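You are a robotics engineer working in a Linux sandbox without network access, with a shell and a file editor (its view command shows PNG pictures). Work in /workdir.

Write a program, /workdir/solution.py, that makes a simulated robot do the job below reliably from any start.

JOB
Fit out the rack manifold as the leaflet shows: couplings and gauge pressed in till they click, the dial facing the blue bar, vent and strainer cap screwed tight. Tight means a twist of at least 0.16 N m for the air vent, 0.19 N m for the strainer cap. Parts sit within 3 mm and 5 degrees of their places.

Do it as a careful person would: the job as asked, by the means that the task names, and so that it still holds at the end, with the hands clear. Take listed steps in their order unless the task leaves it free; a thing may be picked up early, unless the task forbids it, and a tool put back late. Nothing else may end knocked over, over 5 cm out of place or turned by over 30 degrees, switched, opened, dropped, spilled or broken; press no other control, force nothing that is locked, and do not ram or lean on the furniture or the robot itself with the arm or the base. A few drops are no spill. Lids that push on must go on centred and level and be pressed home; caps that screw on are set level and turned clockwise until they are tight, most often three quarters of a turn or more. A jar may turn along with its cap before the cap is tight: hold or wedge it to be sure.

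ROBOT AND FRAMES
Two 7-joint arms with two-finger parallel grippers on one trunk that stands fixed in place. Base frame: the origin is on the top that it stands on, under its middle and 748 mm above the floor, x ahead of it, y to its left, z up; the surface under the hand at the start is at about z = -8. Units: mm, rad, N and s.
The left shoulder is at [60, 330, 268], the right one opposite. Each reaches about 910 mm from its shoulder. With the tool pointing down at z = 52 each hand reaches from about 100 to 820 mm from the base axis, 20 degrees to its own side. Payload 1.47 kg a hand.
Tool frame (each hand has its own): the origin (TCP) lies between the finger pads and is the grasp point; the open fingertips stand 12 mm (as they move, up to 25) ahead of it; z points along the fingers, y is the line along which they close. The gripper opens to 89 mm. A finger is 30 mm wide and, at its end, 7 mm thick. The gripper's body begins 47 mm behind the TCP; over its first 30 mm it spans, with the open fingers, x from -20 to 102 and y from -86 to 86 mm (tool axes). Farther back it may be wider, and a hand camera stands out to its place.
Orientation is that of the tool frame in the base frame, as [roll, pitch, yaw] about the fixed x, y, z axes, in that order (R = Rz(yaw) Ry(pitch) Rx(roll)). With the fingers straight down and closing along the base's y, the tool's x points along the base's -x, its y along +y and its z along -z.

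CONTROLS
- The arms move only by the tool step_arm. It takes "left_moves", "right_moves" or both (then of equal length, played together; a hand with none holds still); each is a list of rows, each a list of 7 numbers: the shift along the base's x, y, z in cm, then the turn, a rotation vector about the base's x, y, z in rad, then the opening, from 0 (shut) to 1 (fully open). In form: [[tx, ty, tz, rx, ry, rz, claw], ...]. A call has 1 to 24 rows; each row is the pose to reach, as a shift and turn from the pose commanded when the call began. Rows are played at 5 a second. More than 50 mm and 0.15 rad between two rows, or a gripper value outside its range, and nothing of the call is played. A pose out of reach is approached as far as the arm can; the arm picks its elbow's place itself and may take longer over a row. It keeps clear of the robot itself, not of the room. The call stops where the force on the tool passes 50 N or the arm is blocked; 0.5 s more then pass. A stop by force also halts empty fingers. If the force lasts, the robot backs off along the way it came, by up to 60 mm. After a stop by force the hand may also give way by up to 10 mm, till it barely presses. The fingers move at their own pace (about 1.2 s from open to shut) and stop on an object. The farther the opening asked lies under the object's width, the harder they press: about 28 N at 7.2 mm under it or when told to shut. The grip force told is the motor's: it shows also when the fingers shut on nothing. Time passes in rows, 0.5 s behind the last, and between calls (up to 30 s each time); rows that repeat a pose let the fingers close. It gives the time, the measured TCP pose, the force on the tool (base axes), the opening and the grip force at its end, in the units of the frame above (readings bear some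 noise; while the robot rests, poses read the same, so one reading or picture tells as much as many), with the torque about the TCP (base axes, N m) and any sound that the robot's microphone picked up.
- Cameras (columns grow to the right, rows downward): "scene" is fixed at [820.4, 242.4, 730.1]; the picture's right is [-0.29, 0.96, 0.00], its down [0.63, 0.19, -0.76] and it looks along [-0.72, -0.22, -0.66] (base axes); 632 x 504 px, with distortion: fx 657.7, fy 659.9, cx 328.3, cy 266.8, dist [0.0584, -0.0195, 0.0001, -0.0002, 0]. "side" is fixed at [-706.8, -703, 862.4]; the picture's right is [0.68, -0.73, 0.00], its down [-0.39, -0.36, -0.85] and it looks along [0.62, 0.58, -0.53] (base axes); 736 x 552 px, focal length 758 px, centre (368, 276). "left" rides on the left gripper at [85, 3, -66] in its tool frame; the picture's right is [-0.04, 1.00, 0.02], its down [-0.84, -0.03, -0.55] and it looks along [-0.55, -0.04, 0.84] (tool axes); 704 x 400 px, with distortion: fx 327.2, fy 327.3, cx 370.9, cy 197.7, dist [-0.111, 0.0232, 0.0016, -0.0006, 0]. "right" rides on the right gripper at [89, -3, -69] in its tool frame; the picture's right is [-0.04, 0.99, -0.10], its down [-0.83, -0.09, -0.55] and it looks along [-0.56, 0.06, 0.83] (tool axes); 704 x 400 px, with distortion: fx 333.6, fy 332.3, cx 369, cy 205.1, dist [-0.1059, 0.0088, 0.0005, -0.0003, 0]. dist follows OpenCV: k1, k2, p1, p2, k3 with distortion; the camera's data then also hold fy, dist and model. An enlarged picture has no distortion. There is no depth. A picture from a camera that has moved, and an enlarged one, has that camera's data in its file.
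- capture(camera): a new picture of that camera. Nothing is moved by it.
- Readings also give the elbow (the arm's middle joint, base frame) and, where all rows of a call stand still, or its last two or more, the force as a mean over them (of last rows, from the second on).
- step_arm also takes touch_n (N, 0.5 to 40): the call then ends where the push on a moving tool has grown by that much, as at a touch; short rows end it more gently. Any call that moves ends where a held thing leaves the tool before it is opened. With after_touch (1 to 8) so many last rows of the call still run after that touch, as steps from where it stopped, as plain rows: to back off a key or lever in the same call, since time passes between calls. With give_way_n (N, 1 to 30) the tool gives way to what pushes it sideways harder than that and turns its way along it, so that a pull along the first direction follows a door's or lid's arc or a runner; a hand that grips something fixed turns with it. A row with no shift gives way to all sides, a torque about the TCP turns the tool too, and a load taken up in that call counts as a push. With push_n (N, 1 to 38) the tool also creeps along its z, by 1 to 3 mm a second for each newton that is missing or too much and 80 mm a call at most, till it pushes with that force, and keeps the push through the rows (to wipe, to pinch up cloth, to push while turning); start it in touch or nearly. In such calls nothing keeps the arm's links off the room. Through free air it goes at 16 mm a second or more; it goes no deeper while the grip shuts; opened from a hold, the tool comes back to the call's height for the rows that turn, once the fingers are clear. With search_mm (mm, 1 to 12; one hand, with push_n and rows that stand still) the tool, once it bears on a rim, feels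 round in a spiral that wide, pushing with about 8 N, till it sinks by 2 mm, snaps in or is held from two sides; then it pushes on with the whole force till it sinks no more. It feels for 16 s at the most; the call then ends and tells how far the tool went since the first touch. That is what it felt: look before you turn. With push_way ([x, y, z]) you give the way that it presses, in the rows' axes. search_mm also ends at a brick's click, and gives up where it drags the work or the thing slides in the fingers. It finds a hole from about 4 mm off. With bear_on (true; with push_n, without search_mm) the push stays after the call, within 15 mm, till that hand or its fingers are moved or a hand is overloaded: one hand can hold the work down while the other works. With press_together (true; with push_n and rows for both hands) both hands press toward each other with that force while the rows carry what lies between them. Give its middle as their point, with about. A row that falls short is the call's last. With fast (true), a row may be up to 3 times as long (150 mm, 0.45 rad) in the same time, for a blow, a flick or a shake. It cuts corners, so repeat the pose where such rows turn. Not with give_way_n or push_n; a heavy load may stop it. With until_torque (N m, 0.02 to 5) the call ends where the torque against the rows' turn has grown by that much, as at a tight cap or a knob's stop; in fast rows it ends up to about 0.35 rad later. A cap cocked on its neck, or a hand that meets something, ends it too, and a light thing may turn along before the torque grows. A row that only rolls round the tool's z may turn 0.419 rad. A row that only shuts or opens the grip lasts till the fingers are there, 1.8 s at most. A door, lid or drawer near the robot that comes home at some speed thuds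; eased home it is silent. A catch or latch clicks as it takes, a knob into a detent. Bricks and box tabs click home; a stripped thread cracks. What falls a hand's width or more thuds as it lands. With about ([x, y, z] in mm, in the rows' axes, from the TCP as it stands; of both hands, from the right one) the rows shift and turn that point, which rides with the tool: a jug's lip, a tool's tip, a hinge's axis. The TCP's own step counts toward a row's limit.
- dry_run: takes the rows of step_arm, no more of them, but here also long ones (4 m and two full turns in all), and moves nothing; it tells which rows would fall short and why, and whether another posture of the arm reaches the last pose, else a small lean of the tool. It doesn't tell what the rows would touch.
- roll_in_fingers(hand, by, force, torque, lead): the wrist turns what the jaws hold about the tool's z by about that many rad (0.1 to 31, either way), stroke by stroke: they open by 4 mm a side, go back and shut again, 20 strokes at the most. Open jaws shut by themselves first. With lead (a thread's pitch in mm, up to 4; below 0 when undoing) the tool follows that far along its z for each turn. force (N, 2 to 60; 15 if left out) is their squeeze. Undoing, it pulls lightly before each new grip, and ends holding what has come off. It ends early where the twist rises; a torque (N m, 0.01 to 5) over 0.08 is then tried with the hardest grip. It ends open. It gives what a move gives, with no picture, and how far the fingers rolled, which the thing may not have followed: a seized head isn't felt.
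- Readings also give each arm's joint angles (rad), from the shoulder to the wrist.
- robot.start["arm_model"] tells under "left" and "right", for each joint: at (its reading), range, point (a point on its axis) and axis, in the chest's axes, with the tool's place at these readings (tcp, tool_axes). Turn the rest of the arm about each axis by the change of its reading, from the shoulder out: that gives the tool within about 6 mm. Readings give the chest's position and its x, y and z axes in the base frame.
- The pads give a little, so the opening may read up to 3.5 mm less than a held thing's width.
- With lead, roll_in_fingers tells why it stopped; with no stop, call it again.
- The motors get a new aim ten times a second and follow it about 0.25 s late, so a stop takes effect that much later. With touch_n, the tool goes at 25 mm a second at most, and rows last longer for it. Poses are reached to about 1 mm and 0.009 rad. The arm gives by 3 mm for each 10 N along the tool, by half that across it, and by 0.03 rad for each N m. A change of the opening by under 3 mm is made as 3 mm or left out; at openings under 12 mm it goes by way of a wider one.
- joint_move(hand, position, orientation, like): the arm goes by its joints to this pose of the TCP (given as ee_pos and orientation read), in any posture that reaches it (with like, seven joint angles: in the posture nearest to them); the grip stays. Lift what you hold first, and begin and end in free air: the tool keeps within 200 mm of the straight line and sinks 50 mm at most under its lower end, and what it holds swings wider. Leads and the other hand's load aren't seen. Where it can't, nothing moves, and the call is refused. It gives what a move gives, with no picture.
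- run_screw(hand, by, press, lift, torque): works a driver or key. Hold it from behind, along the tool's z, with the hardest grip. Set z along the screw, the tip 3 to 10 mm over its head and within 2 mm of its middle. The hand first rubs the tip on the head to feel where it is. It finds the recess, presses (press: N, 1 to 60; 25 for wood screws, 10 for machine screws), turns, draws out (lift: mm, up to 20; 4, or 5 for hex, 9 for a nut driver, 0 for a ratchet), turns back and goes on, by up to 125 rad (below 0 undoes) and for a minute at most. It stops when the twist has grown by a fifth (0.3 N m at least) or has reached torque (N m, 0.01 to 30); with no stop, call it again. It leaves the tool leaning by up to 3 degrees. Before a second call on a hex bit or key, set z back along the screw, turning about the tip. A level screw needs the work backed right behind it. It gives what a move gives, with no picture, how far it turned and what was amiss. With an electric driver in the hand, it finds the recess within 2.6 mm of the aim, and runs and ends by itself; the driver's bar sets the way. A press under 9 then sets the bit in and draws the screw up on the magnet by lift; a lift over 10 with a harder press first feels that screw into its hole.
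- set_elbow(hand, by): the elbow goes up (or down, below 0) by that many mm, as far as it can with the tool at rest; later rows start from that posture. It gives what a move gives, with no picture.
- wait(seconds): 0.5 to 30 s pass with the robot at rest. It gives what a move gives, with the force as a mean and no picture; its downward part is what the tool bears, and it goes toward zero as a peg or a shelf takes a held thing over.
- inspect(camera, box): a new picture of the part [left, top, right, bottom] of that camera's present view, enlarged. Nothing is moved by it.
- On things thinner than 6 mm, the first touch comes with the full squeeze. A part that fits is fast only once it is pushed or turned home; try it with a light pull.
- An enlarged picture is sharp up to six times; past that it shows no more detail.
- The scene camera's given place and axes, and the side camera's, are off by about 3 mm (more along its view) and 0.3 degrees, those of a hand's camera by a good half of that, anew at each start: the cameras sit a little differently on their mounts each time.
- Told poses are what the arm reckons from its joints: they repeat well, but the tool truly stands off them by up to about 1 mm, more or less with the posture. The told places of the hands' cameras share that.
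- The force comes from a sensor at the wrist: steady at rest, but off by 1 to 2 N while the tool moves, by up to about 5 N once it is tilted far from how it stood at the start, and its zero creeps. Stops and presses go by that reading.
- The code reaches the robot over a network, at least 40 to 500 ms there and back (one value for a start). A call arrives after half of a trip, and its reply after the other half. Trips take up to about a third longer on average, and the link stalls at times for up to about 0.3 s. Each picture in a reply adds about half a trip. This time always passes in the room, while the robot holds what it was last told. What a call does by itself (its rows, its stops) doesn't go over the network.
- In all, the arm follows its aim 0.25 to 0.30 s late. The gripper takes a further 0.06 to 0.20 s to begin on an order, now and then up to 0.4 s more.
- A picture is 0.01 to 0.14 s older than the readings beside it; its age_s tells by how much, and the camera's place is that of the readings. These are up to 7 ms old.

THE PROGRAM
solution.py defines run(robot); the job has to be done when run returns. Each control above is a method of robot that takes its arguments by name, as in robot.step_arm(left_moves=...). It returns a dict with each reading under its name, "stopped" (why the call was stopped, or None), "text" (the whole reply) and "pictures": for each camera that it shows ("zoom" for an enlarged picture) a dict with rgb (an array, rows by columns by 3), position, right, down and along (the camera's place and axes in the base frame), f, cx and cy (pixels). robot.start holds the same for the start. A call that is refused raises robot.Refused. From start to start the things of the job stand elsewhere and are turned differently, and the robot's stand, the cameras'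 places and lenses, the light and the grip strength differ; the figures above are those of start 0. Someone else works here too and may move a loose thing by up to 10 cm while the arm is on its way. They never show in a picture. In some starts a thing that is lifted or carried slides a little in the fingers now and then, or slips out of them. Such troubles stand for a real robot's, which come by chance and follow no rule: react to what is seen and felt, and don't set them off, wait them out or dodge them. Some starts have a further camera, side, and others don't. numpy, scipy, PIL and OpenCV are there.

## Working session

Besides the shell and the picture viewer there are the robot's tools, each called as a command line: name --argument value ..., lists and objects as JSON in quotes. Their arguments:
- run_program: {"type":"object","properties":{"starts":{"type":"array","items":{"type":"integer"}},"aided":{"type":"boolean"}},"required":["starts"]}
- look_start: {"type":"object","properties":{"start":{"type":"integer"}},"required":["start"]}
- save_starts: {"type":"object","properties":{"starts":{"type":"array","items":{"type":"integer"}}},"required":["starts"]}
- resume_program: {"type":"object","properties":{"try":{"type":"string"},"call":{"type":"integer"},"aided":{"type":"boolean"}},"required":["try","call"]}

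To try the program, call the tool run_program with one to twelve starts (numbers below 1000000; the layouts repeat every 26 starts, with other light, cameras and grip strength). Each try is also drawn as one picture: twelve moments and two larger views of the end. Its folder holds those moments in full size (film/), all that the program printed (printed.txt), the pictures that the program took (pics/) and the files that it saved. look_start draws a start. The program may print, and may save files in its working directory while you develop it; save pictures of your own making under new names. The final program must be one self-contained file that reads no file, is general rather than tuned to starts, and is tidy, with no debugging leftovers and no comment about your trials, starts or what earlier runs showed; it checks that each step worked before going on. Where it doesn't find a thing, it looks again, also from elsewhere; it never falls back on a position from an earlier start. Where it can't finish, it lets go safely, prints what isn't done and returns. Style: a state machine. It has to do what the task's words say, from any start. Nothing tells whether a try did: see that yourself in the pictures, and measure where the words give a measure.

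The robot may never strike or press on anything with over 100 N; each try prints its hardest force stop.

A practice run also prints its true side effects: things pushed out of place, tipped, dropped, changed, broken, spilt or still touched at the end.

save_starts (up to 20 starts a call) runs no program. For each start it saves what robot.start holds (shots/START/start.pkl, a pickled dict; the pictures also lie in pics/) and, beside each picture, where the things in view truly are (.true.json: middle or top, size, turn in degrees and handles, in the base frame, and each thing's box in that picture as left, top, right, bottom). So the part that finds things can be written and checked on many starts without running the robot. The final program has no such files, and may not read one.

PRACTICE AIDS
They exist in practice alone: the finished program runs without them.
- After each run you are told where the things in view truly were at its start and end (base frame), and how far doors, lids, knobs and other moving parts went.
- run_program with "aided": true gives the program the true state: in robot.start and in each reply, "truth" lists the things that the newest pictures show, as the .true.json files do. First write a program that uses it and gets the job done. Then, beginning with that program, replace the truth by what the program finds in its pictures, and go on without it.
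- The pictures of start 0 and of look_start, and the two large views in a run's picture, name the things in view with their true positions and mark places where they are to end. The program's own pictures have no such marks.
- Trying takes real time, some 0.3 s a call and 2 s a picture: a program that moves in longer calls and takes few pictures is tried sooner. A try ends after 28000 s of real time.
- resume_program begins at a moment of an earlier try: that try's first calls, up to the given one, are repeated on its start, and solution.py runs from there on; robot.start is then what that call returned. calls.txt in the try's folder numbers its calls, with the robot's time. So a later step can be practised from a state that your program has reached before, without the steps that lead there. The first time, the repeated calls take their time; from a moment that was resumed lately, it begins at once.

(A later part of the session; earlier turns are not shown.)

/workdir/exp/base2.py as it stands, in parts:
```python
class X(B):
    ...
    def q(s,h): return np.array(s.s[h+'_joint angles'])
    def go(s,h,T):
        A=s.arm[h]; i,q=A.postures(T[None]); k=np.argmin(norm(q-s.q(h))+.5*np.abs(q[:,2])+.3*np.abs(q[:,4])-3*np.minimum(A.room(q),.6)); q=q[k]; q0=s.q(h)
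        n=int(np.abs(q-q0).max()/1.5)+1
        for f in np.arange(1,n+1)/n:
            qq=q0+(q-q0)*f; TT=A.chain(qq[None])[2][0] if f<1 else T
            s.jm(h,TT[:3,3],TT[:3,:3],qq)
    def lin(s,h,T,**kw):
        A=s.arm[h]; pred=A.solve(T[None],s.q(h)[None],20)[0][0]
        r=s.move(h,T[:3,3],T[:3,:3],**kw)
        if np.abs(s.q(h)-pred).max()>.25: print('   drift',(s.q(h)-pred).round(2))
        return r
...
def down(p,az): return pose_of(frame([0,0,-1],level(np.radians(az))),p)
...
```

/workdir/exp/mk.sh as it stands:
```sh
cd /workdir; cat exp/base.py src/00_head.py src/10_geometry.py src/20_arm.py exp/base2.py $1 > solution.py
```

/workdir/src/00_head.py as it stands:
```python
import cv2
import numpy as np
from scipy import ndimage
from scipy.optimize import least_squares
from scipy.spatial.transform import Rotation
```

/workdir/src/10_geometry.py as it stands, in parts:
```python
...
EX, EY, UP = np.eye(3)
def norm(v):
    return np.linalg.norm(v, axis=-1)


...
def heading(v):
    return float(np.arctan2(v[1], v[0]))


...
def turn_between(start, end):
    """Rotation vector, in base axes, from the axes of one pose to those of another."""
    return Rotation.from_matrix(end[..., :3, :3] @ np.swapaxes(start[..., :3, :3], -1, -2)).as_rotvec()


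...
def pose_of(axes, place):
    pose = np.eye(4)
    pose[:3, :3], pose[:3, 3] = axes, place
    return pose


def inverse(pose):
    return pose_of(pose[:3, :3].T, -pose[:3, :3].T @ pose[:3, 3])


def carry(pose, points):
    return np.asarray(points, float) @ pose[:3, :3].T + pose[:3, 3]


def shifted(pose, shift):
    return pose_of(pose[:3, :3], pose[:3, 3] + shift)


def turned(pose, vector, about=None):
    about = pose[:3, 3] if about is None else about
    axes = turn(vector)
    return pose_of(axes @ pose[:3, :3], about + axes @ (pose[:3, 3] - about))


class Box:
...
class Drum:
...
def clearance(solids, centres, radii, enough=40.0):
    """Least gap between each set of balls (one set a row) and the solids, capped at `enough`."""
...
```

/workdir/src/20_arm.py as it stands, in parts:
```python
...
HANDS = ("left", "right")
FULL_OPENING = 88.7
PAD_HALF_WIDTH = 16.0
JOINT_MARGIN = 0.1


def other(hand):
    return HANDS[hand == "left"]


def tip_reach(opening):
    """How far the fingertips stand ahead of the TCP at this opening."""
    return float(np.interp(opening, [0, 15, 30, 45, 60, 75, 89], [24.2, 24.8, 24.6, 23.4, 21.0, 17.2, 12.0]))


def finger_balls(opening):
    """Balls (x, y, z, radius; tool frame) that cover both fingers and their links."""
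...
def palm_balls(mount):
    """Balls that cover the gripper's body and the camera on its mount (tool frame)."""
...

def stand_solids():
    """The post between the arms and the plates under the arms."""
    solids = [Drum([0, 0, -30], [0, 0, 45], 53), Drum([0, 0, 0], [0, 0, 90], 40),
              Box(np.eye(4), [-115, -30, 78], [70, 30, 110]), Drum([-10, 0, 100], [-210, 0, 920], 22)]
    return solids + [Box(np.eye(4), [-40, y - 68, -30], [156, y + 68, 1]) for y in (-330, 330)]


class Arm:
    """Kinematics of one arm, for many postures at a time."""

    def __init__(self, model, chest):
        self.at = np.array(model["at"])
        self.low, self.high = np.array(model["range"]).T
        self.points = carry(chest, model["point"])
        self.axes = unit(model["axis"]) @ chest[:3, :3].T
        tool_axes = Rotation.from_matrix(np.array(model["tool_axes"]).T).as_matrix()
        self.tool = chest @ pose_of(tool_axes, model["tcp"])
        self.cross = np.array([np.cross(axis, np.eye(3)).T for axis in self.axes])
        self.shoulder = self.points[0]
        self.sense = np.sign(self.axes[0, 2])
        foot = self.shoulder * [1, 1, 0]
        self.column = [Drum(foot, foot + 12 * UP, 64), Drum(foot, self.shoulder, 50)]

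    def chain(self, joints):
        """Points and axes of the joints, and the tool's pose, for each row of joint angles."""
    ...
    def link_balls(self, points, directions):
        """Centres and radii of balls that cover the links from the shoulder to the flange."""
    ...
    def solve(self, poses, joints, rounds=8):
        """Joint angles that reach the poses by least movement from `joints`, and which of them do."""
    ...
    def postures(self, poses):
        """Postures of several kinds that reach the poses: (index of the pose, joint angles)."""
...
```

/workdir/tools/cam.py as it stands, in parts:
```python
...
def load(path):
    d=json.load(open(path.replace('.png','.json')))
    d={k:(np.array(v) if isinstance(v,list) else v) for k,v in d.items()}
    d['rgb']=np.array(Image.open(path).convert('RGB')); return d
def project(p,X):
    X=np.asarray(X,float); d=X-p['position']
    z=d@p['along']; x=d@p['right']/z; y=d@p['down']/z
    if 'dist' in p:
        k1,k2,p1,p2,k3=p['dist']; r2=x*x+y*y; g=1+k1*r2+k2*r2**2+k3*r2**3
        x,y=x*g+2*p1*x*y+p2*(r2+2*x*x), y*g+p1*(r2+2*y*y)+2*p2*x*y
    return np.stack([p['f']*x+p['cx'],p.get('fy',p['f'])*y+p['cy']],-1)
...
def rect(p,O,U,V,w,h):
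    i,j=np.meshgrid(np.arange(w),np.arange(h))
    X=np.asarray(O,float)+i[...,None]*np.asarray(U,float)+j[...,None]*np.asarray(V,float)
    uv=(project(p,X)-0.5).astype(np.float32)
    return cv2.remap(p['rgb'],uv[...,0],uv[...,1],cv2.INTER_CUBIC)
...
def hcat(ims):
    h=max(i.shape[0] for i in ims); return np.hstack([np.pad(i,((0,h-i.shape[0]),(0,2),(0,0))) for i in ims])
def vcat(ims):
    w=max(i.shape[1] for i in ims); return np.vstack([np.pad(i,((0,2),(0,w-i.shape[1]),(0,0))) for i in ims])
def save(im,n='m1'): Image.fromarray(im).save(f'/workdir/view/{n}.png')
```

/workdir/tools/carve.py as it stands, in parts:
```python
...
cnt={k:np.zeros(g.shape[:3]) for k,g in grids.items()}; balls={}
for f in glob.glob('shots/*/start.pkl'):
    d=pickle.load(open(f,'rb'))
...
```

```bash
cd /workdir && cat > exp/e6.py <<'E'
def run(robot):
    b=X(robot,-8); rec=[]; rng=np.random.default_rng(1)
    b.go('right',down([300,-600,380],180))
    for h,p,az,tilt,w in (('left',[230,130,330],180,[0,0,0],45),('left',[230,130,330],90,[0,0,0],45),('left',[230,130,330],0,[0,.5,0],45),('left',[200,-130,300],90,[-.5,0,0],45),('left',[200,-130,300],180,[-.3,0,0],88),('right',[230,-130,330],140,[0,.5,0],35),('right',[300,-380,300],0,[0,.4,0],35),('right',[300,-380,300],90,[0,.2,0],35),('right',[300,-380,300],180,[0,0,0],88)):
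        if h=='right' and p[1]==-130: b.go('left',down([300,500,380],180))
        D=turned(down(p,az),np.array(tilt,float))
        try: b.go(h,D); b.lin(h,D,w=w,hold=4)
        except Exception as e: print(e); continue
        sy=330 if p[1]>0 else -330
        for k in range(22):
            tgt=np.array([60,sy,0.]) if k%2 or abs(p[1])>300 else np.zeros(3)
            tgt=tgt+np.r_[rng.normal(0,35,2),rng.uniform(-90,90)]
            d=tgt-D[:3,3]; rows=[[*map(float,d*(i+1)/240),0,0,0,w/88.7] for i in range(24)]
            r=robot.dry_run(**{h+'_moves':rows}); rec.append((h,D,d,w,b.q(h),b.q(other(h)),r['text']))
    pickle.dump(rec,open('rec.pkl','wb')); print(rec[0][-1][:600]); print(rec[1][-1][:600])
E
sh exp/mk.sh exp/e6.py
```

```text
(no output)
```

run_program --starts '[0]' --aided true

```text
start 0: the program ran to its end; ended at 109 s after 234 calls; force stops 0; side effects: none; picture: runs/011_start0/film.png
truly, at the start (base frame, mm): mesh strainer middle [165.0, -204.0, 16.0], turned 114.0 degrees; blue port coupling middle [120.0, 71.0, 3.0], turned 153.0 degrees; blue port coupling middle [263.0, 164.0, 3.0], turned 79.0 degrees; blue port coupling middle [106.0, -14.0, 3.0], turned 46.0 degrees; red port coupling middle [318.0, 253.0, 3.0], turned 46.0 degrees; red port coupling middle [269.0, 379.0, 3.0], turned 96.0 degrees; red port coupling middle [39.0, 236.0, 3.0], turned 109.0 degrees; strainer cap middle [97.0, -213.0, 4.0], turned -113.0 degrees; air vent middle [200.0, -343.0, 5.0], turned -55.0 degrees; push-in gauge middle [62.0, -134.0, 2.0], turned -7.0 degrees; manifold leaflet middle [481.0, -8.0, 128.0], turned -95.0 degrees; thread tape roll middle [577.0, 299.0, -1.0], turned -106.0 degrees
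truly, at the end (base frame, mm): mesh strainer middle [165.0, -204.0, 16.0], turned 114.0 degrees; blue port coupling middle [120.0, 71.0, 3.0], turned 153.0 degrees; blue port coupling middle [263.0, 164.0, 3.0], turned 79.0 degrees; blue port coupling middle [106.0, -14.0, 3.0], turned 46.0 degrees; red port coupling middle [318.0, 253.0, 3.0], turned 46.0 degrees; red port coupling middle [269.0, 379.0, 3.0], turned 96.0 degrees; red port coupling middle [39.0, 236.0, 3.0], turned 109.0 degrees; strainer cap middle [97.0, -213.0, 4.0], turned -113.0 degrees; air vent middle [200.0, -343.0, 5.0], turned -55.0 degrees; push-in gauge middle [62.0, -134.0, 2.0], turned -7.0 degrees; parts carton middle [515.0, 495.0, 39.0], turned -54.0 degrees
left hand would fall short: row 19, 20, 21, 22, 23, 24 (row 19: the arm would meet the robot's body; short by 16.0 mm and 0.0 rad; no clear posture reaches the last pose from here)
left hand would fall short: row 11, 12, 13, 14, 15, 16, 17, 18, 19, 20, 21, 22, 23, 24 (row 11: the arm would meet the robot's body; short by 20.0 mm and 0.0 rad; no clear posture reaches the last pose from here)
```

```bash
cd /workdir && cat > tools/selfc.py <<'E'
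import sys,glob,pickle,re,collections
for f in('00_head','10_geometry','20_arm'): exec(open(f'src/{f}.py').read())
np.set_printoptions(suppress=True,linewidth=200,precision=0)
d=pickle.load(open('shots/0/start.pkl','rb')); rec=pickle.load(open('runs/011_start0/rec.pkl','rb'))
arms={h:Arm(d['arm_model'][h],pose_of(np.eye(3),d['chest position'])) for h in HANDS}
res=collections.defaultdict(list); why=collections.Counter()
for n,(h,D,dd,w,q,qo,txt) in enumerate(rec):
    m=re.search(r'\(row (\d+): ([^;]*); short by ([\d.]+)',txt); why[m and m[2]]+=1
    if not m: continue
    A=arms[h]; c=d['pictures'][h]; mount=inverse(A.tool)@pose_of(np.stack([c['right'],c['down'],c['along']],1),c['position'])
    r=int(m[1]); out=[]
    for f in (r/24-float(m[3])/norm(dd),r/24):
        T=shifted(D,dd*f); qq=A.solve(T[None],q[None],30)[0]; P,Dr,_=A.chain(qq); C,rr=A.link_balls(P,Dr); C=C[0]
        pb=palm_balls(mount); fb=finger_balls(w)
        groups={'fing':(carry(T,fb[:,:3]),fb[:,3]),'palm':(carry(T,pb[:-2,:3]),pb[:-2,3]),'cam':(carry(T,pb[-2:,:3]),pb[-2:,3]),'wrist':(C[9:],rr[9:])}
        S=stand_solids(); obs={'drum':S[:2],'plate':S[2:3],'pole':S[3:4],'pads':S[4:],'col':arms['left'].column+arms['right'].column}
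        g={(a,o):clearance(obs[o],groups[a][0][None],groups[a][1],200.)[0] for a in groups for o in obs if o!='pads'}
        for a in groups:
            cc,r2=groups[a] if a!='wrist' else (C[13:],rr[13:]); g[a,'sh']=(norm(cc[:,None]-C[:6])-r2[:,None]-rr[:6]).min()
        k=min(g,key=g.get); out.append(round(g[k]))
    res[(m[2][-22:],k,n//22)].append(tuple(out))
print(why)
for k in sorted(res): v=np.array(res[k]); print(k,len(v),'ok',np.percentile(v[:,0],[0,50,100]),'fail',np.percentile(v[:,1],[0,50,100]))
E
python3 tools/selfc.py
```

```text
Counter({"the arm would meet the robot's body": 178, 'the arm would meet the other arm': 16, 'joint 4, 7 at its end (1 is at the shoulder)': 2, None: 2})
(" meet the robot's body", ('cam', 'col'), 1) 1 ok [16. 16. 16.] fail [8. 8. 8.]
(" meet the robot's body", ('cam', 'plate'), 5) 1 ok [-14. -14. -14.] fail [-19. -19. -19.]
(" meet the robot's body", ('cam', 'pole'), 0) 2 ok [-3. -1.  1.] fail [-16. -13. -10.]
(" meet the robot's body", ('cam', 'pole'), 4) 7 ok [-8. -5.  1.] fail [-13. -11.  -8.]
(" meet the robot's body", ('cam', 'sh'), 0) 9 ok [-15.  -6.   3.] fail [-26. -12.   4.]
(" meet the robot's body", ('cam', 'sh'), 1) 7 ok [16. 17. 19.] fail [ 4.  8. 13.]
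(" meet the robot's body", ('cam', 'sh'), 8) 22 ok [ 7. 13. 18.] fail [-3.  3. 14.]
(" meet the robot's body", ('fing', 'col'), 2) 11 ok [16. 20. 23.] fail [ 6. 13. 15.]
(" meet the robot's body", ('fing', 'col'), 3) 6 ok [17. 22. 27.] fail [11. 14. 20.]
(" meet the robot's body", ('fing', 'col'), 5) 9 ok [13. 20. 23.] fail [ 8. 15. 20.]
(" meet the robot's body", ('fing', 'col'), 6) 13 ok [ 7. 25. 35.] fail [ 5. 21. 33.]
(" meet the robot's body", ('fing', 'col'), 7) 18 ok [ 9. 18. 26.] fail [ 0. 11. 21.]
(" meet the robot's body", ('fing', 'drum'), 1) 3 ok [0. 3. 5.] fail [-4. -4. -3.]
(" meet the robot's body", ('fing', 'drum'), 2) 1 ok [1. 1. 1.] fail [-7. -7. -7.]
(" meet the robot's body", ('fing', 'drum'), 5) 3 ok [-12.  -3.  -1.] fail [-14.  -7.  -6.]
(" meet the robot's body", ('fing', 'plate'), 0) 8 ok [-22. -12.  -5.] fail [-24. -18.  -8.]
(" meet the robot's body", ('fing', 'plate'), 1) 6 ok [-19. -14.  -8.] fail [-19. -16. -11.]
(" meet the robot's body", ('fing', 'plate'), 2) 8 ok [-19. -15.  -9.] fail [-22. -18.  -9.]
(" meet the robot's body", ('fing', 'plate'), 3) 5 ok [-15.  -6.   2.] fail [-20. -11.  -1.]
(" meet the robot's body", ('fing', 'plate'), 4) 4 ok [-18. -14. -12.] fail [-20. -20. -16.]
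(" meet the robot's body", ('fing', 'plate'), 5) 6 ok [-18. -16.  -6.] fail [-20. -18.  -8.]
(" meet the robot's body", ('fing', 'pole'), 3) 3 ok [0. 2. 3.] fail [-10.  -1.   0.]
(" meet the robot's body", ('fing', 'sh'), 1) 1 ok [12. 12. 12.] fail [9. 9. 9.]
(" meet the robot's body", ('fing', 'sh'), 5) 2 ok [ 9. 10. 12.] fail [6. 6. 7.]
(" meet the robot's body", ('fing', 'sh'), 7) 1 ok [11. 11. 11.] fail [7. 7. 7.]
(" meet the robot's body", ('palm', 'col'), 6) 7 ok [20. 33. 34.] fail [13. 26. 31.]
(" meet the robot's body", ('palm', 'drum'), 2) 1 ok [-10. -10. -10.] fail [-10. -10. -10.]
(" meet the robot's body", ('palm', 'plate'), 0) 1 ok [-28. -28. -28.] fail [-35. -35. -35.]
(" meet the robot's body", ('palm', 'plate'), 1) 1 ok [-8. -8. -8.] fail [-20. -20. -20.]
(" meet the robot's body", ('palm', 'plate'), 3) 2 ok [-15. -14. -14.] fail [-21. -20. -19.]
(" meet the robot's body", ('palm', 'pole'), 1) 1 ok [-2. -2. -2.] fail [-8. -8. -8.]
(" meet the robot's body", ('palm', 'sh'), 6) 2 ok [20. 20. 21.] fail [12. 14. 15.]
(" meet the robot's body", ('wrist', 'pole'), 3) 1 ok [-2. -2. -2.] fail [-12. -12. -12.]
(" meet the robot's body", ('wrist', 'sh'), 0) 2 ok [ 2. 10. 19.] fail [ 2. 10. 17.]
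(" meet the robot's body", ('wrist', 'sh'), 7) 3 ok [ 4.  7. 26.] fail [ 1.  1. 23.]
('(1 is at the shoulder)', ('wrist', 'sh'), 1) 2 ok [ 6.  8. 11.] fail [-7. -7. -7.]
('uld meet the other arm', ('fing', 'col'), 3) 5 ok [65. 72. 76.] fail [57. 65. 70.]
('uld meet the other arm', ('fing', 'col'), 4) 11 ok [88. 95. 96.] fail [82. 86. 91.]
```

```bash
cd /workdir && rm -f view/*; python3 - <<'E'
s=open('tools/selfc.py').read()
s=s.replace("        k=min(g,key","        O=arms[other(h)]; C2,r2=O.link_balls(*O.chain(qo[None])[:2]); g['arm','other']=(norm(C[:,None]-C2[0])-rr[:,None]-r2).min(); g['palm','other']=(norm(carry(T,pb[:,:3])[:,None]-C2[0])-pb[:,3:]-r2).min()\n        k=min(g,key").replace("for k in sorted(res): v=","for k in sorted(k for k in res if 'other' in k[0] or 'other' in k[1]): v=")
exec(s)
E
python3 - <<'E'
import sys,glob; sys.path[:0]=['tools']
from cam import *
st=3
def G(a,b,c): return np.stack(np.meshgrid(*[np.arange(*r,st) for r in(a,b,c)],indexing='ij'),-1).astype(float)
g=G((-160,120),(-90,90),(-10,240)); cnt=np.zeros(g.shape[:3]); tops=[]
for f in glob.glob('shots/*/start.pkl'):
    d=pickle.load(open(f,'rb'))
    for n in('scene','side'):
        p=d['pictures'][n]; im=p['rgb'].astype(float); teal=(im[...,1]>1.6*im[...,0]+5)&(im[...,1]>65)&(im[...,1]>.75*im[...,2])
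        uv=project(p,g).astype(int); H,W=teal.shape; ok=(uv>=0).all(-1)&(uv[...,0]<W)&(uv[...,1]<H); cnt[ok]+=teal[uv[ok][:,1],uv[ok][:,0]]
        tops.append(rect(p,[-150,-480,-2],[0,1,0],[1,0,0],960,380))
ims=[]
for ax,(i,j) in ((1,(0,2)),(0,(1,2)),(2,(0,1))):
    m=(cnt<3).sum(ax).T; K=5; im=cv2.cvtColor(cv2.resize(np.clip((m>0)*50+m*8,0,255).astype(np.uint8),None,fx=K,fy=K,interpolation=0),cv2.COLOR_GRAY2RGB); o=g[0,0,0]-st/2
    for v in range(-200,260,20):
        x=int((v-o[i])*K/st); y=int((v-o[j])*K/st); cv2.line(im,(x,0),(x,999),(120,120,0)); cv2.line(im,(0,y),(999,y),(120,120,0)); cv2.putText(im,str(v),(x,10),0,.33,(255,0,0)); cv2.putText(im,str(v),(0,y),0,.33,(255,0,0))
    ims.append(im)
t=np.array(tops,np.float16); t[t.sum(-1)==0]=np.nan; med=np.nan_to_num(np.stack([np.nanmedian(t[...,c].astype(np.float32),0) for c in range(3)],-1)).astype(np.uint8)
for v in range(-450,480,50): cv2.line(med,(v+480,0),(v+480,999),(120,120,0)); cv2.line(med,(0,v+150),(999,v+150),(120,120,0)); cv2.putText(med,str(v),(v+480,10),0,.33,(255,0,0)); cv2.putText(med,str(v),(0,v+150),0,.33,(255,0,0))
save(vcat([hcat(ims),med]))
E
```

```text
Counter({"the arm would meet the robot's body": 178, 'the arm would meet the other arm': 16, 'joint 4, 7 at its end (1 is at the shoulder)': 2, None: 2})
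(" meet the robot's body", ('palm', 'other'), 3) 2 ok [0. 2. 4.] fail [2. 4. 5.]
('uld meet the other arm', ('palm', 'other'), 3) 5 ok [15. 18. 20.] fail [ 6. 11. 15.]
('uld meet the other arm', ('palm', 'other'), 4) 11 ok [29. 34. 44.] fail [23. 26. 42.]
```

View /workdir/view/m1.png

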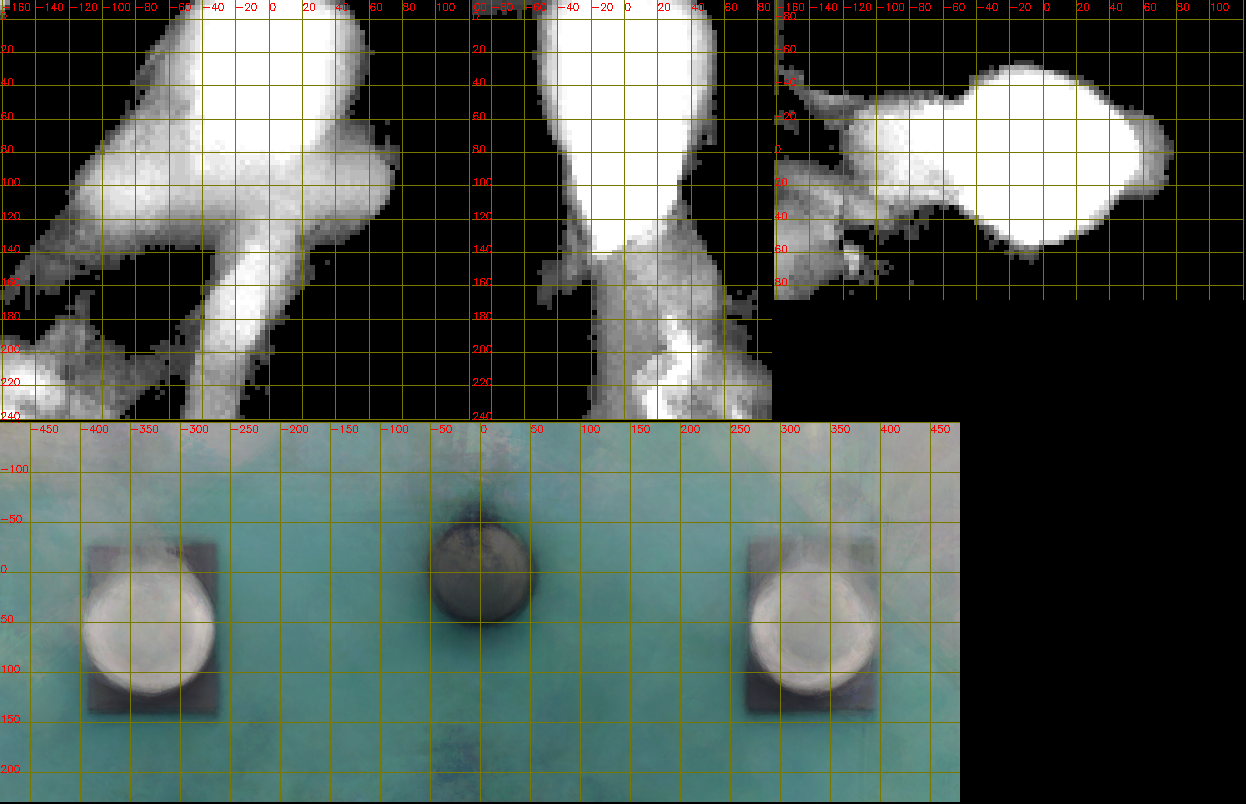

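```bash
cd /workdir && ls . src exp tools runs && wc -l src/*
```

```text
.:
exp
pics
runs
shots
solution.py
src
start0
tools
view

exp:
base.py
base2.py
e1.py
e2.py
e3.py
e4.py
e5.py
e6.py
mk.sh

runs:
003_start0
005_start0
006_start0
007_start0
008_start0
009_start0
010_start0
011_start0

src:
00_head.py
10_geometry.py
20_arm.py

tools:
cam.py
carve.py
fitc.py
leaf.py
meas1.py
mont.py
ov.py
selfc.py
truth.py
    6 src/00_head.py
  121 src/10_geometry.py
  142 src/20_arm.py
  269 total
```

```bash
cd /workdir && python3 - <<'E'
s=open('src/20_arm.py').read()
a=s.index("def stand_solids"); b=s.index("class Arm")
s=s[:a]+'''def stand_solids(arms):
    """The post between the arms, and the plate and column under each arm."""
    solids = [Drum([0, 0, -30], [0, 0, 45], 53), Drum([0, 0, 0], [0, 0, 90], 40),
              Box(np.eye(4), [-118, -30, 78], [72, 30, 110]), Drum([0, 0, 100], [-210, 0, 920], 27)]
    for arm in arms:
        foot = arm.shoulder * [1, 1, 0]
        solids += [Box(pose_of(np.eye(3), foot), [-93, -67, -30], [82, 67, 1]),
                   Drum(foot, foot + 12 * UP, 64), Drum(foot, arm.shoulder, 50)]
    return solids


'''+s[b:]
s=s.replace('''        foot = self.shoulder * [1, 1, 0]
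        self.column = [Drum(foot, foot + 12 * UP, 64), Drum(foot, self.shoulder, 50)]
''','')
s=s.replace('JOINT_MARGIN = 0.1\n','JOINT_MARGIN = 0.14\nJOINT_STIFFNESS = np.array([1500, 1150, 750, 780, 800, 700, 800.0])  # N m per rad\n')
s=s.rstrip()+'''

    def strain(self, joints):
        """A cost for postures that are near a limit, near a singular pose or much twisted."""
        near_limit = np.maximum(0.55 - np.minimum(joints - self.low, self.high - joints), 0).sum(-1)
        singular = np.maximum(0.45 - np.abs(joints[..., 5]), 0) + np.maximum(0.9 - joints[..., 3], 0)
        return 3 * near_limit + 3 * singular + 0.25 * joints[..., 2] ** 2 + 0.06 * joints[..., 4] ** 2

    def compliance(self, joints):
        """The shift (mm) and turn (rad) of the tool for each N and N m that acts on it."""
        points, directions, tool = (item[0] for item in self.chain(joints[None]))
        effect = np.hstack([np.cross(directions, tool[:3, 3] - points) / 1000, directions]).T
        give = effect / JOINT_STIFFNESS @ effect.T
        give[:3] *= 1000
        give[:3, :3] += 0.13 * (np.eye(3) + np.outer(tool[:3, 2], tool[:3, 2]))
        give[3:, 3:] += 0.03 * np.eye(3)
        return give


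'''
open('src/20_arm.py','w').write(s)
E
cat > src/30_view.py <<'E'
# ----------------------------------------------------------------------------
# Pictures
# ----------------------------------------------------------------------------
def ramp(value, low, high):
    """Rises from 0 at `low` to 1 at `high` (or falls, where `high` is the smaller)."""
    return np.clip((value - low) / (high - low), 0, 1)


def sample(image, pixels, outside=0.0):
    return ndimage.map_coordinates(image, [pixels[..., 1], pixels[..., 0]], order=1, cval=outside)


class View:
    """A picture and the camera that took it."""

    def __init__(self, picture, camera, correction):
        self.camera = camera
        self.rgb = np.ascontiguousarray(picture["rgb"], np.uint8)
        axes = np.stack([picture["right"], picture["down"], picture["along"]], 1)
        self.told = pose_of(Rotation.from_matrix(axes).as_matrix(), picture["position"])
        self.pose = self.told @ correction
        self.focal = np.array([picture["f"], picture.get("fy", picture["f"])], float)
        self.middle = np.array([picture["cx"], picture["cy"]]) - 0.5
        self.distortion = np.array(picture.get("dist", np.zeros(5)), float)
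        self.size = np.array(self.rgb.shape[1::-1])
        self.robot_balls = np.empty((0, 4))

    @property
    def eye(self):
        return self.pose[:3, 3]

    def depth(self, points):
        return (points - self.eye) @ self.pose[:3, 2]

    def project(self, points):
        local = (np.asarray(points, float) - self.eye) @ self.pose[:3, :3]
        x, y = np.moveaxis(local[..., :2] / np.maximum(local[..., 2:], 1), -1, 0)
        if self.distortion.any():
            k1, k2, p1, p2, k3 = self.distortion
            r2 = np.minimum(x * x + y * y, 3)
            grow = 1 + r2 * (k1 + r2 * (k2 + r2 * k3))
            skew = 2 * np.clip(p1 * y + p2 * x, -0.02, 0.02)
            x, y = x * (grow + skew) + p2 * r2, y * (grow + skew) + p1 * r2
        return np.stack([x, y], -1) * self.focal + self.middle

    def shows(self, points, border=0):
        pixels = self.project(points)
        return ((pixels >= border) & (pixels <= self.size - 1 - border)).all(-1) & (self.depth(points) > 20)

    def rays(self, pixels):
        flat = ((np.asarray(pixels, float) - self.middle) / self.focal).reshape(-1, 1, 2)
        flat = cv2.undistortPoints(flat, np.eye(3), self.distortion).reshape(np.shape(pixels))
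        return flat @ self.pose[:3, :2].T + self.pose[:3, 2]

    def on_level(self, pixels, height):
        rays = self.rays(pixels)
        return self.eye + rays * (height - self.eye[2]) / np.minimum(rays[..., 2:], -1e-3)


E
cat > src/40_rig.py <<'E'
# ----------------------------------------------------------------------------
# The robot's controls
# ----------------------------------------------------------------------------
class Setback(Exception):
    """A step did not work as it should."""


class Rig:
    """Sends the calls and keeps the latest readings and the commanded poses."""

    def __init__(self, robot):
        self.robot = robot
        self.readings = dict(robot.start)
        chest_axes = Rotation.from_matrix(np.array(self.readings["chest axes"]).T).as_matrix()
        chest = pose_of(chest_axes, self.readings["chest position"])
        self.arms = {hand: Arm(self.readings["arm_model"][hand], chest) for hand in HANDS}
        self.aim = {hand: self.pose(hand) for hand in HANDS}
        self.jaws = {hand: self.opening(hand) for hand in HANDS}
        self.lenses = dict(self.readings["pictures"])
        for camera in HANDS + ("scene",):
            if camera not in self.lenses:
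                self.lenses[camera] = robot.capture(camera=camera)["pictures"][camera]
        self.corrections = {camera: np.eye(4) for camera in self.lenses}
        self.mounts = {hand: inverse(self.pose(hand)) @ View(self.lenses[hand], hand, np.eye(4)).told
                       for hand in HANDS}
        self.sounds = []

    def pose(self, hand):
        axes = Rotation.from_euler("xyz", self.readings[hand + "_orientation"]).as_matrix()
        return pose_of(axes, self.readings[hand + "_ee_pos"])

    def height(self, hand):
        return self.readings[hand + "_ee_pos"][2]

    def joints(self, hand):
        return np.array(self.readings[hand + "_joint angles"])

    def opening(self, hand):
        return self.readings[hand + "_width"]

    def force(self, hand):
        return np.array(self.readings[hand + "_force"])

    def torque(self, hand):
        return np.array(self.readings[hand + "_ft_torque"])

    def balls(self, hand):
        """Balls (x, y, z, radius) that cover an arm and its hand as they stand."""
        arm = self.arms[hand]
        centres, radii = arm.link_balls(*arm.chain(self.joints(hand)[None])[:2])
        tool = np.vstack([palm_balls(self.mounts[hand]), finger_balls(self.opening(hand))])
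        return np.vstack([np.c_[centres[0], radii], np.c_[carry(self.pose(hand), tool[:, :3]), tool[:, 3]]])

    def call(self, control, **arguments):
        try:
            reply = getattr(self.robot, control)(**arguments)
        except self.robot.Refused as refusal:
            raise Setback(f"{control} was refused: {refusal}") from None
        self.readings.update(reply)
        if reply.get("heard"):
            self.sounds.append(str(reply["heard"]))
        DBG.call(self, control, arguments, reply)  #DBG
        return reply

    def follow(self, hand, poses, **options):
        """Moves through the poses, one a row. Tells whether the move was stopped on its way."""
        claw = float(np.clip(self.jaws[hand] / FULL_OPENING, 0, 1))
        for first in range(0, len(poses), 24):
            start, part = self.aim[hand], poses[first:first + 24]
            rows = [[*((pose - start)[:3, 3] / 10).tolist(), *turn_between(start, pose).tolist(), claw]
                    for pose in part]
            reply = self.call("step_arm", **{hand + "_moves": rows}, **options)
            short = any("out of reach" in key for key in reply)
            self.aim[hand] = self.pose(hand) if reply["stopped"] or short else part[-1]
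            if reply["stopped"]:
                return True
            if short and norm((self.pose(hand) - part[-1])[:3, 3]) > 2:
                raise Setback(f"the {hand} arm fell short of its pose")
        return False

    def glide(self, hand, goal, step=30.0, swing=0.12, rest=0, **options):
        """Moves straight to a pose. Tells whether the move was stopped on its way."""
        start = self.aim[hand]
        shift, spin = (goal - start)[:3, 3], turn_between(start, goal)
        count = max(1, int(np.ceil(max(norm(shift) / step, norm(spin) / swing))))
        poses = [shifted(turned(start, spin * k / count), shift * k / count) for k in range(1, count + 1)]
        return self.follow(hand, poses + [goal] * rest, **options)

    def move(self, hand, goal, step=30.0, rest=0):
        """Moves straight to a pose through free air."""
        if self.glide(hand, goal, step, rest=rest):
            raise Setback(f"the {hand} arm was stopped on its way")

    def rise(self, hand, by, step=30.0):
        self.move(hand, shifted(self.aim[hand], by * UP), step)

    def set_jaws(self, hand, opening):
        self.jaws[hand] = min(opening, FULL_OPENING)
        self.follow(hand, [self.aim[hand]] * 3)

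    def swing(self, hand, joints, goal=None):
        """Moves by the joints to a posture."""
        goal = self.arms[hand].chain(joints[None])[2][0] if goal is None else goal
        angles = Rotation.from_matrix(goal[:3, :3]).as_euler("xyz")
        reply = self.call("joint_move", hand=hand, position=goal[:3, 3].tolist(), orientation=angles.tolist(),
                          like=joints.tolist())
        self.aim[hand] = self.pose(hand) if reply["stopped"] else goal
        if reply["stopped"]:
            raise Setback(f"the {hand} arm was stopped: {reply['stopped']}")

    def bear(self, hand, push, zero, contact):
        """Shifts the aim so that the tool bears straight down on `contact` with `push` N and no side force."""
        missing = push * UP - (self.force(hand) - zero)
        lever = (contact - self.pose(hand)[:3, 3]) / 1000
        change = -self.arms[hand].compliance(self.joints(hand)) @ np.r_[missing, np.cross(lever, missing)]
        return self.glide(hand, shifted(turned(self.aim[hand], change[3:]), change[:3]), step=2.5, rest=2)

    def view_of(self, picture, camera):
        view = View(picture, camera, self.corrections[camera])
        view.robot_balls = np.vstack([self.balls(hand) for hand in HANDS])
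        return view

    def look(self, camera):
        view = self.view_of(self.call("capture", camera=camera)["pictures"][camera], camera)
        DBG.view(view)  #DBG
        return view

    def blind_view(self, camera):
        """The camera's present geometry, without a new picture."""
        view = self.view_of(self.lenses[camera], camera)
        if camera in HANDS:
            view.pose = self.pose(camera) @ self.mounts[camera] @ self.corrections[camera]
        return view

    def zoom(self, camera, points, border):
        """An enlarged picture that shows the points and `border` mm around them."""
        whole, points = self.blind_view(camera), np.atleast_2d(points)
        pixels = whole.project(points)
        spare = (border * whole.focal[0] / np.maximum(whole.depth(points), 20))[:, None]
        low = np.clip((pixels - spare).min(0), 0, whole.size - 16)
        high = np.clip((pixels + spare).max(0) + 1, low + 16, whole.size)
        box = [int(value) for value in (*low, *high)]
        view = self.view_of(self.call("inspect", camera=camera, box=box)["pictures"]["zoom"], camera)
        DBG.view(view)  #DBG
        return view


E
cat > src/50_plan.py <<'E'
# ----------------------------------------------------------------------------
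# Planning of clear postures and ways
# ----------------------------------------------------------------------------
TRAVEL_GAP = 10.0


def ball_gap(centres, radii, other_centres, other_radii):
    squares = ((centres ** 2).sum(-1)[..., :, None] + (other_centres ** 2).sum(-1)[..., None, :]
               - 2 * centres @ np.swapaxes(other_centres, -1, -2))
    return (np.sqrt(np.maximum(squares, 0)) - radii[:, None] - other_radii).min((-1, -2))


class Planner:
    """Plans for one arm, with its jaws at a given opening and perhaps a load, among given solids."""

    def __init__(self, rig, hand, solids, opening=None, load=None, other_parked=False):
        self.rig, self.hand, self.arm, self.solids = rig, hand, rig.arms[hand], solids
        opening = max(rig.opening(hand), rig.jaws[hand]) if opening is None else opening
        palm = palm_balls(rig.mounts[hand]) + [0, 0, 0, 3]
        load = np.empty((0, 4)) if load is None else load
        self.tool = np.vstack([palm, finger_balls(opening), load])
        fingers = [(0, side * (opening / 2 + out), tip_reach(opening) - back, 20)
                   for side in (-1, 1) for out, back in ((4, 12), (30, 65))]
        self.rough_tool = np.vstack([palm[8:], fingers, load])
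        self.columns = [Drum(arm.shoulder * [1, 1, 0], arm.shoulder, 74) for arm in rig.arms.values()]
        partner = rig.arms[other(hand)]
        posture = park_posture(partner) if other_parked else rig.joints(other(hand))
        points, directions, tool = partner.chain(posture[None])
        centres, radii = partner.link_balls(points, directions)
        self.partner = (np.vstack([centres[0], carry(tool[0], [[20, 0, -110], [0, 0, -30]])]), np.r_[radii, 100, 90])

    @staticmethod
    def placed(poses, balls):
        return balls[:, :3] @ np.swapaxes(poses[:, :3, :3], 1, 2) + poses[:, None, :3, 3]

    def tool_gap(self, poses, enough=20.0):
        """Gap between the hand alone and the room, for each pose."""
        return clearance(self.solids, self.placed(poses, self.tool), self.tool[:, 3], enough)

    def gap(self, joints):
        """Gap between the whole arm and everything else, for each posture."""
        points, directions, poses = self.arm.chain(joints)
        links, link_radii = self.arm.link_balls(points, directions)
        outer = np.concatenate([links[:, 11:], self.placed(poses, self.rough_tool)], 1)
        radii = np.r_[link_radii[11:], self.rough_tool[:, 3]]
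        own = np.min([clearance(self.columns, outer, radii, 20.0),
                      ball_gap(outer[:, 2:], radii[2:], links[:, :6], link_radii[:6]) - 18,
                      ball_gap(outer[:, 8:], radii[8:], links[:, 9:12], link_radii[9:12]) - 10,
                      ball_gap(outer, radii, *self.partner) - 35,
                      ball_gap(links[:, 5:11], link_radii[5:11], *self.partner) - 35], 0)
        room = np.minimum(self.tool_gap(poses), clearance(self.solids, links[:, 5:], link_radii[5:] + 10, 20.0))
        return np.where(own > 0, room, np.minimum(room, own))

    def trace(self, joints, ways):
        """Follows ways (one a row, each a series of poses) from postures.

        Gives the postures at their ends and the least gap on each; below 0 where the arm cannot follow.
        """
        joints, least = joints.copy(), np.full(len(joints), np.inf)
        for k in range(ways.shape[1]):
            rows = np.flatnonzero(least > 0)
            if not len(rows):
                break
            found, reached = self.arm.solve(ways[rows, k], joints[rows])
            smooth = reached & (self.arm.room(found) > JOINT_MARGIN) & (np.abs(found - joints[rows]).max(1) < 0.7)
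            joints[rows] = found
            least[rows] = np.minimum(least[rows], np.where(smooth, self.gap(found), -1))
        return joints, least

    def reach(self, poses, lift=0.0):
        """Clear postures that come straight down by `lift` onto the poses.

        Gives the index of the pose, the posture above it and a cost, one entry a posture.
        """
        poses = np.asarray(poses).reshape(-1, 4, 4)
        nothing = np.empty(0, int), np.empty((0, 7)), np.empty(0)
        clear = np.flatnonzero(self.tool_gap(poses, 1.0) > 0) if len(poses) else []
        if not len(clear):
            return nothing
        index, joints = self.arm.postures(poses[clear])
        if not len(index):
            return nothing
        gap = self.gap(joints)
        index, joints, gap = clear[index[gap > 0]], joints[gap > 0], gap[gap > 0]
        cost = self.arm.strain(joints) + 2 * ramp(gap, 6, 0)
        if lift and len(index):
            ways = np.repeat(poses[index, None], 4, 1)
            ways[:, :, 2, 3] += lift * np.array([0.15, 0.4, 0.7, 1])
            joints, least = self.trace(joints, ways)
            index, joints, cost = index[least > 0], joints[least > 0], cost[least > 0]
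        if not len(index):
            return nothing
        free = self.gap(joints) > 0.5 * TRAVEL_GAP
        return index[free], joints[free], np.maximum(cost, self.arm.strain(joints))[free]

    def effort(self, joints):
        """A cost for the way from the present posture."""
        return 0.12 * norm((joints - self.rig.joints(self.hand)) * [1, 1, 1, 1, 0.8, 0.8, 0.5])

    def raised(self, joints):
        """Postures with the tool ever higher above where `joints` has it."""
        pose, found = self.arm.chain(joints[None])[2][0], [joints]
        for height in (50, 120, 200, 280):
            posture, reached = self.arm.solve(shifted(pose, height * UP)[None], found[-1][None])
            if not reached[0]:
                break
            found.append(posture[0])
        return found[1:]

    def way(self, goal):
        """Postures that lead from the present one to `goal`, joined by straight lines in joint space."""
        start = self.rig.joints(self.hand)
        ends = np.array([start, goal])
        end_gaps = self.gap(ends)
        upright = []
        for place, joints in zip(self.arm.chain(ends)[2][:, :3, 3], ends):
            swing = self.arm.sense * heading(place - self.arm.shoulder)
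            upright += [[swing, -0.25, 0, 1.75, roll, 1.55, joints[6]] for roll in (0, joints[4])]
        nodes = np.array([start, goal, *self.raised(start), *self.raised(goal), *upright])
        chance = np.random.default_rng(0)
        checked = {}
        for extra in (0, 40, 80, 120):
            share = chance.random((extra, 1))
            strewn = (nodes[chance.integers(len(nodes), size=extra)] * share
                      + nodes[chance.integers(len(nodes), size=extra)] * (1 - share) + chance.normal(0, 0.3, (extra, 7)))
            fresh = strewn if extra else nodes[2:]
            fresh = fresh[(self.arm.room(fresh) > JOINT_MARGIN) & (self.gap(fresh) > TRAVEL_GAP)]
            nodes = np.vstack([nodes if extra else ends, fresh])
            route = self.shortest_clear_route(nodes, end_gaps, checked)
            if route:
                return list(nodes[route[1:]])
        raise Setback(f"no clear way for the {self.hand} arm")

    def shortest_clear_route(self, nodes, end_gaps, checked):
        """The shortest route from node 0 to node 1; an edge is checked only once a route would use it."""
        lengths = norm((nodes[:, None] - nodes) * [1, 1, 1, 1, 0.6, 0.6, 0.3]) + 0.4
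        for _ in range(150):
            for (a, b), clear in checked.items():
                if not clear:
                    lengths[a, b] = lengths[b, a] = np.inf
            before = dijkstra(lengths, indices=0, return_predecessors=True)[1]
            if before[1] < 0:
                return None
            route = [1]
            while route[0]:
                route.insert(0, int(before[route[0]]))
            for a, b in zip(route, route[1:]):
                if (a, b) not in checked:
                    span = np.abs(nodes[b] - nodes[a]).max()
                    share = np.linspace(0, 1, int(span / 0.03) + 2)
                    need = np.full(len(share), TRAVEL_GAP)
                    for node, distance in ((a, share * span), (b, (1 - share) * span)):
                        if node < 2:
                            need = np.minimum(need, end_gaps[node] - 1 + 15 * distance)
                    checked[a, b] = (self.gap(nodes[a] + share[:, None] * (nodes[b] - nodes[a])) >= need).all()
                if not checked[a, b]:
                    break
            else:
                return route
        return None

    def legs(self, start, goal):
        """Cuts a line in joint space into legs on which the tool keeps near a straight line."""
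        share = np.linspace(0, 1, 13)[:, None]
        places = self.arm.chain(start + share * (goal - start))[2][:, :3, 3]
        bow = norm(places - (places[0] + share * (places[-1] - places[0]))).max()
        dip = places[[0, -1], 2].min() - places[:, 2].min()
        if bow < 150 and dip < 35 and np.abs(goal - start).max() < 2.4:
            return [goal]
        middle = (start + goal) / 2
        return self.legs(start, middle) + self.legs(middle, goal)

    def travel(self, goal, pose=None):
        """Brings the arm to the posture `goal` (and the tool exactly to `pose`) on a clear way."""
        for _ in range(3):
            stops = [self.rig.joints(self.hand)] + self.way(goal)
            legs = [leg for a, b in zip(stops, stops[1:]) for leg in self.legs(a, b)]
            for count, leg in enumerate(legs, 1):
                self.rig.swing(self.hand, leg, pose if count == len(legs) else None)
                if np.abs(self.rig.joints(self.hand) - leg).max() > 0.35:
                    DBG.log("posture off", (self.rig.joints(self.hand) - leg).round(2), leg.round(2))  #DBG
                    if count < len(legs):
                        break
            else:
                return
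        raise Setback(f"the {self.hand} arm does not take the planned posture")


def park_posture(arm):
    """High up and turned outward, away from the work and from the other arm."""
    return np.array([arm.sense * np.sign(arm.shoulder[1]) * 1.45, -0.1, 0, 1.8, 0, 1.5, -1.0])


E
cat > src/00_head.py <<'E'
import cv2
import numpy as np
from scipy import ndimage
from scipy.optimize import least_squares
from scipy.sparse.csgraph import dijkstra
from scipy.spatial.transform import Rotation

E
cat > src/05_dbg.py <<'E'
import pickle as _pickle, time as _time
np.set_printoptions(suppress=True, linewidth=200, precision=2)
class DBG:
    views = []; notes = []; t0 = _time.time(); rig = None; n = 0; f = None; truth = {}; off = False
    @classmethod
    def log(c, *a):
        if c.off: return print(*a) if c.off == 'print' else None
        if c.f is None: c.f = open('log.txt', 'w')
        print('[%d %.0fs cpu%.0f real%.0f]' % (c.n, c.rig.readings['time'] if c.rig else 0, _time.process_time(), _time.time() - c.t0), *[round(float(x), 2) if isinstance(x, (float, np.floating)) else x for x in a], file=c.f, flush=True)
    @classmethod
    def call(c, rig, control, args, r):
        c.rig = rig; c.n += 1
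        if 'truth' in r: c.truth = r['truth']
        if control in ('capture', 'inspect'): return
        h = args.get('hand') or ('left' if 'left_moves' in args else 'right')
        ex = {k: v for k, v in r.items() if not k.startswith(('stopped', 'text', 'time', 'truth', 'pictures', 'chest', 'left_', 'right_')) and 'joints allow' not in k}
        op = {k: v for k, v in args.items() if k not in ('hand', 'left_moves', 'right_moves', 'position', 'orientation', 'like')}
        if control == 'dry_run': return c.log('  . dry', ex)
        c.log('  .', control[:5], h[0], op or '', r[h + '_ee_pos'], 'F', r[h + '_force'], 'T', r[h + '_ft_torque'], 'w', r[h + '_width'], r[h + '_gripper_force'], 'q', np.round(r[h + '_joint angles'], 2), (r['stopped'] or '')[:130], ex or '')
    @classmethod
    def view(c, v):
        v.n = c.n; c.views.append(dict(n=c.n, camera=v.camera, pose=v.pose.copy(), told=v.told, balls=v.robot_balls.astype(np.float32), truth=c.truth))
    @classmethod
    def note(c, tag, **k): c.notes.append(dict(tag=tag, n=c.n, **k))
    @classmethod
    def dump(c): _pickle.dump(dict(views=c.views, notes=c.notes), open('dbg.pkl', 'wb'))


E
```

```text
(no output)
```

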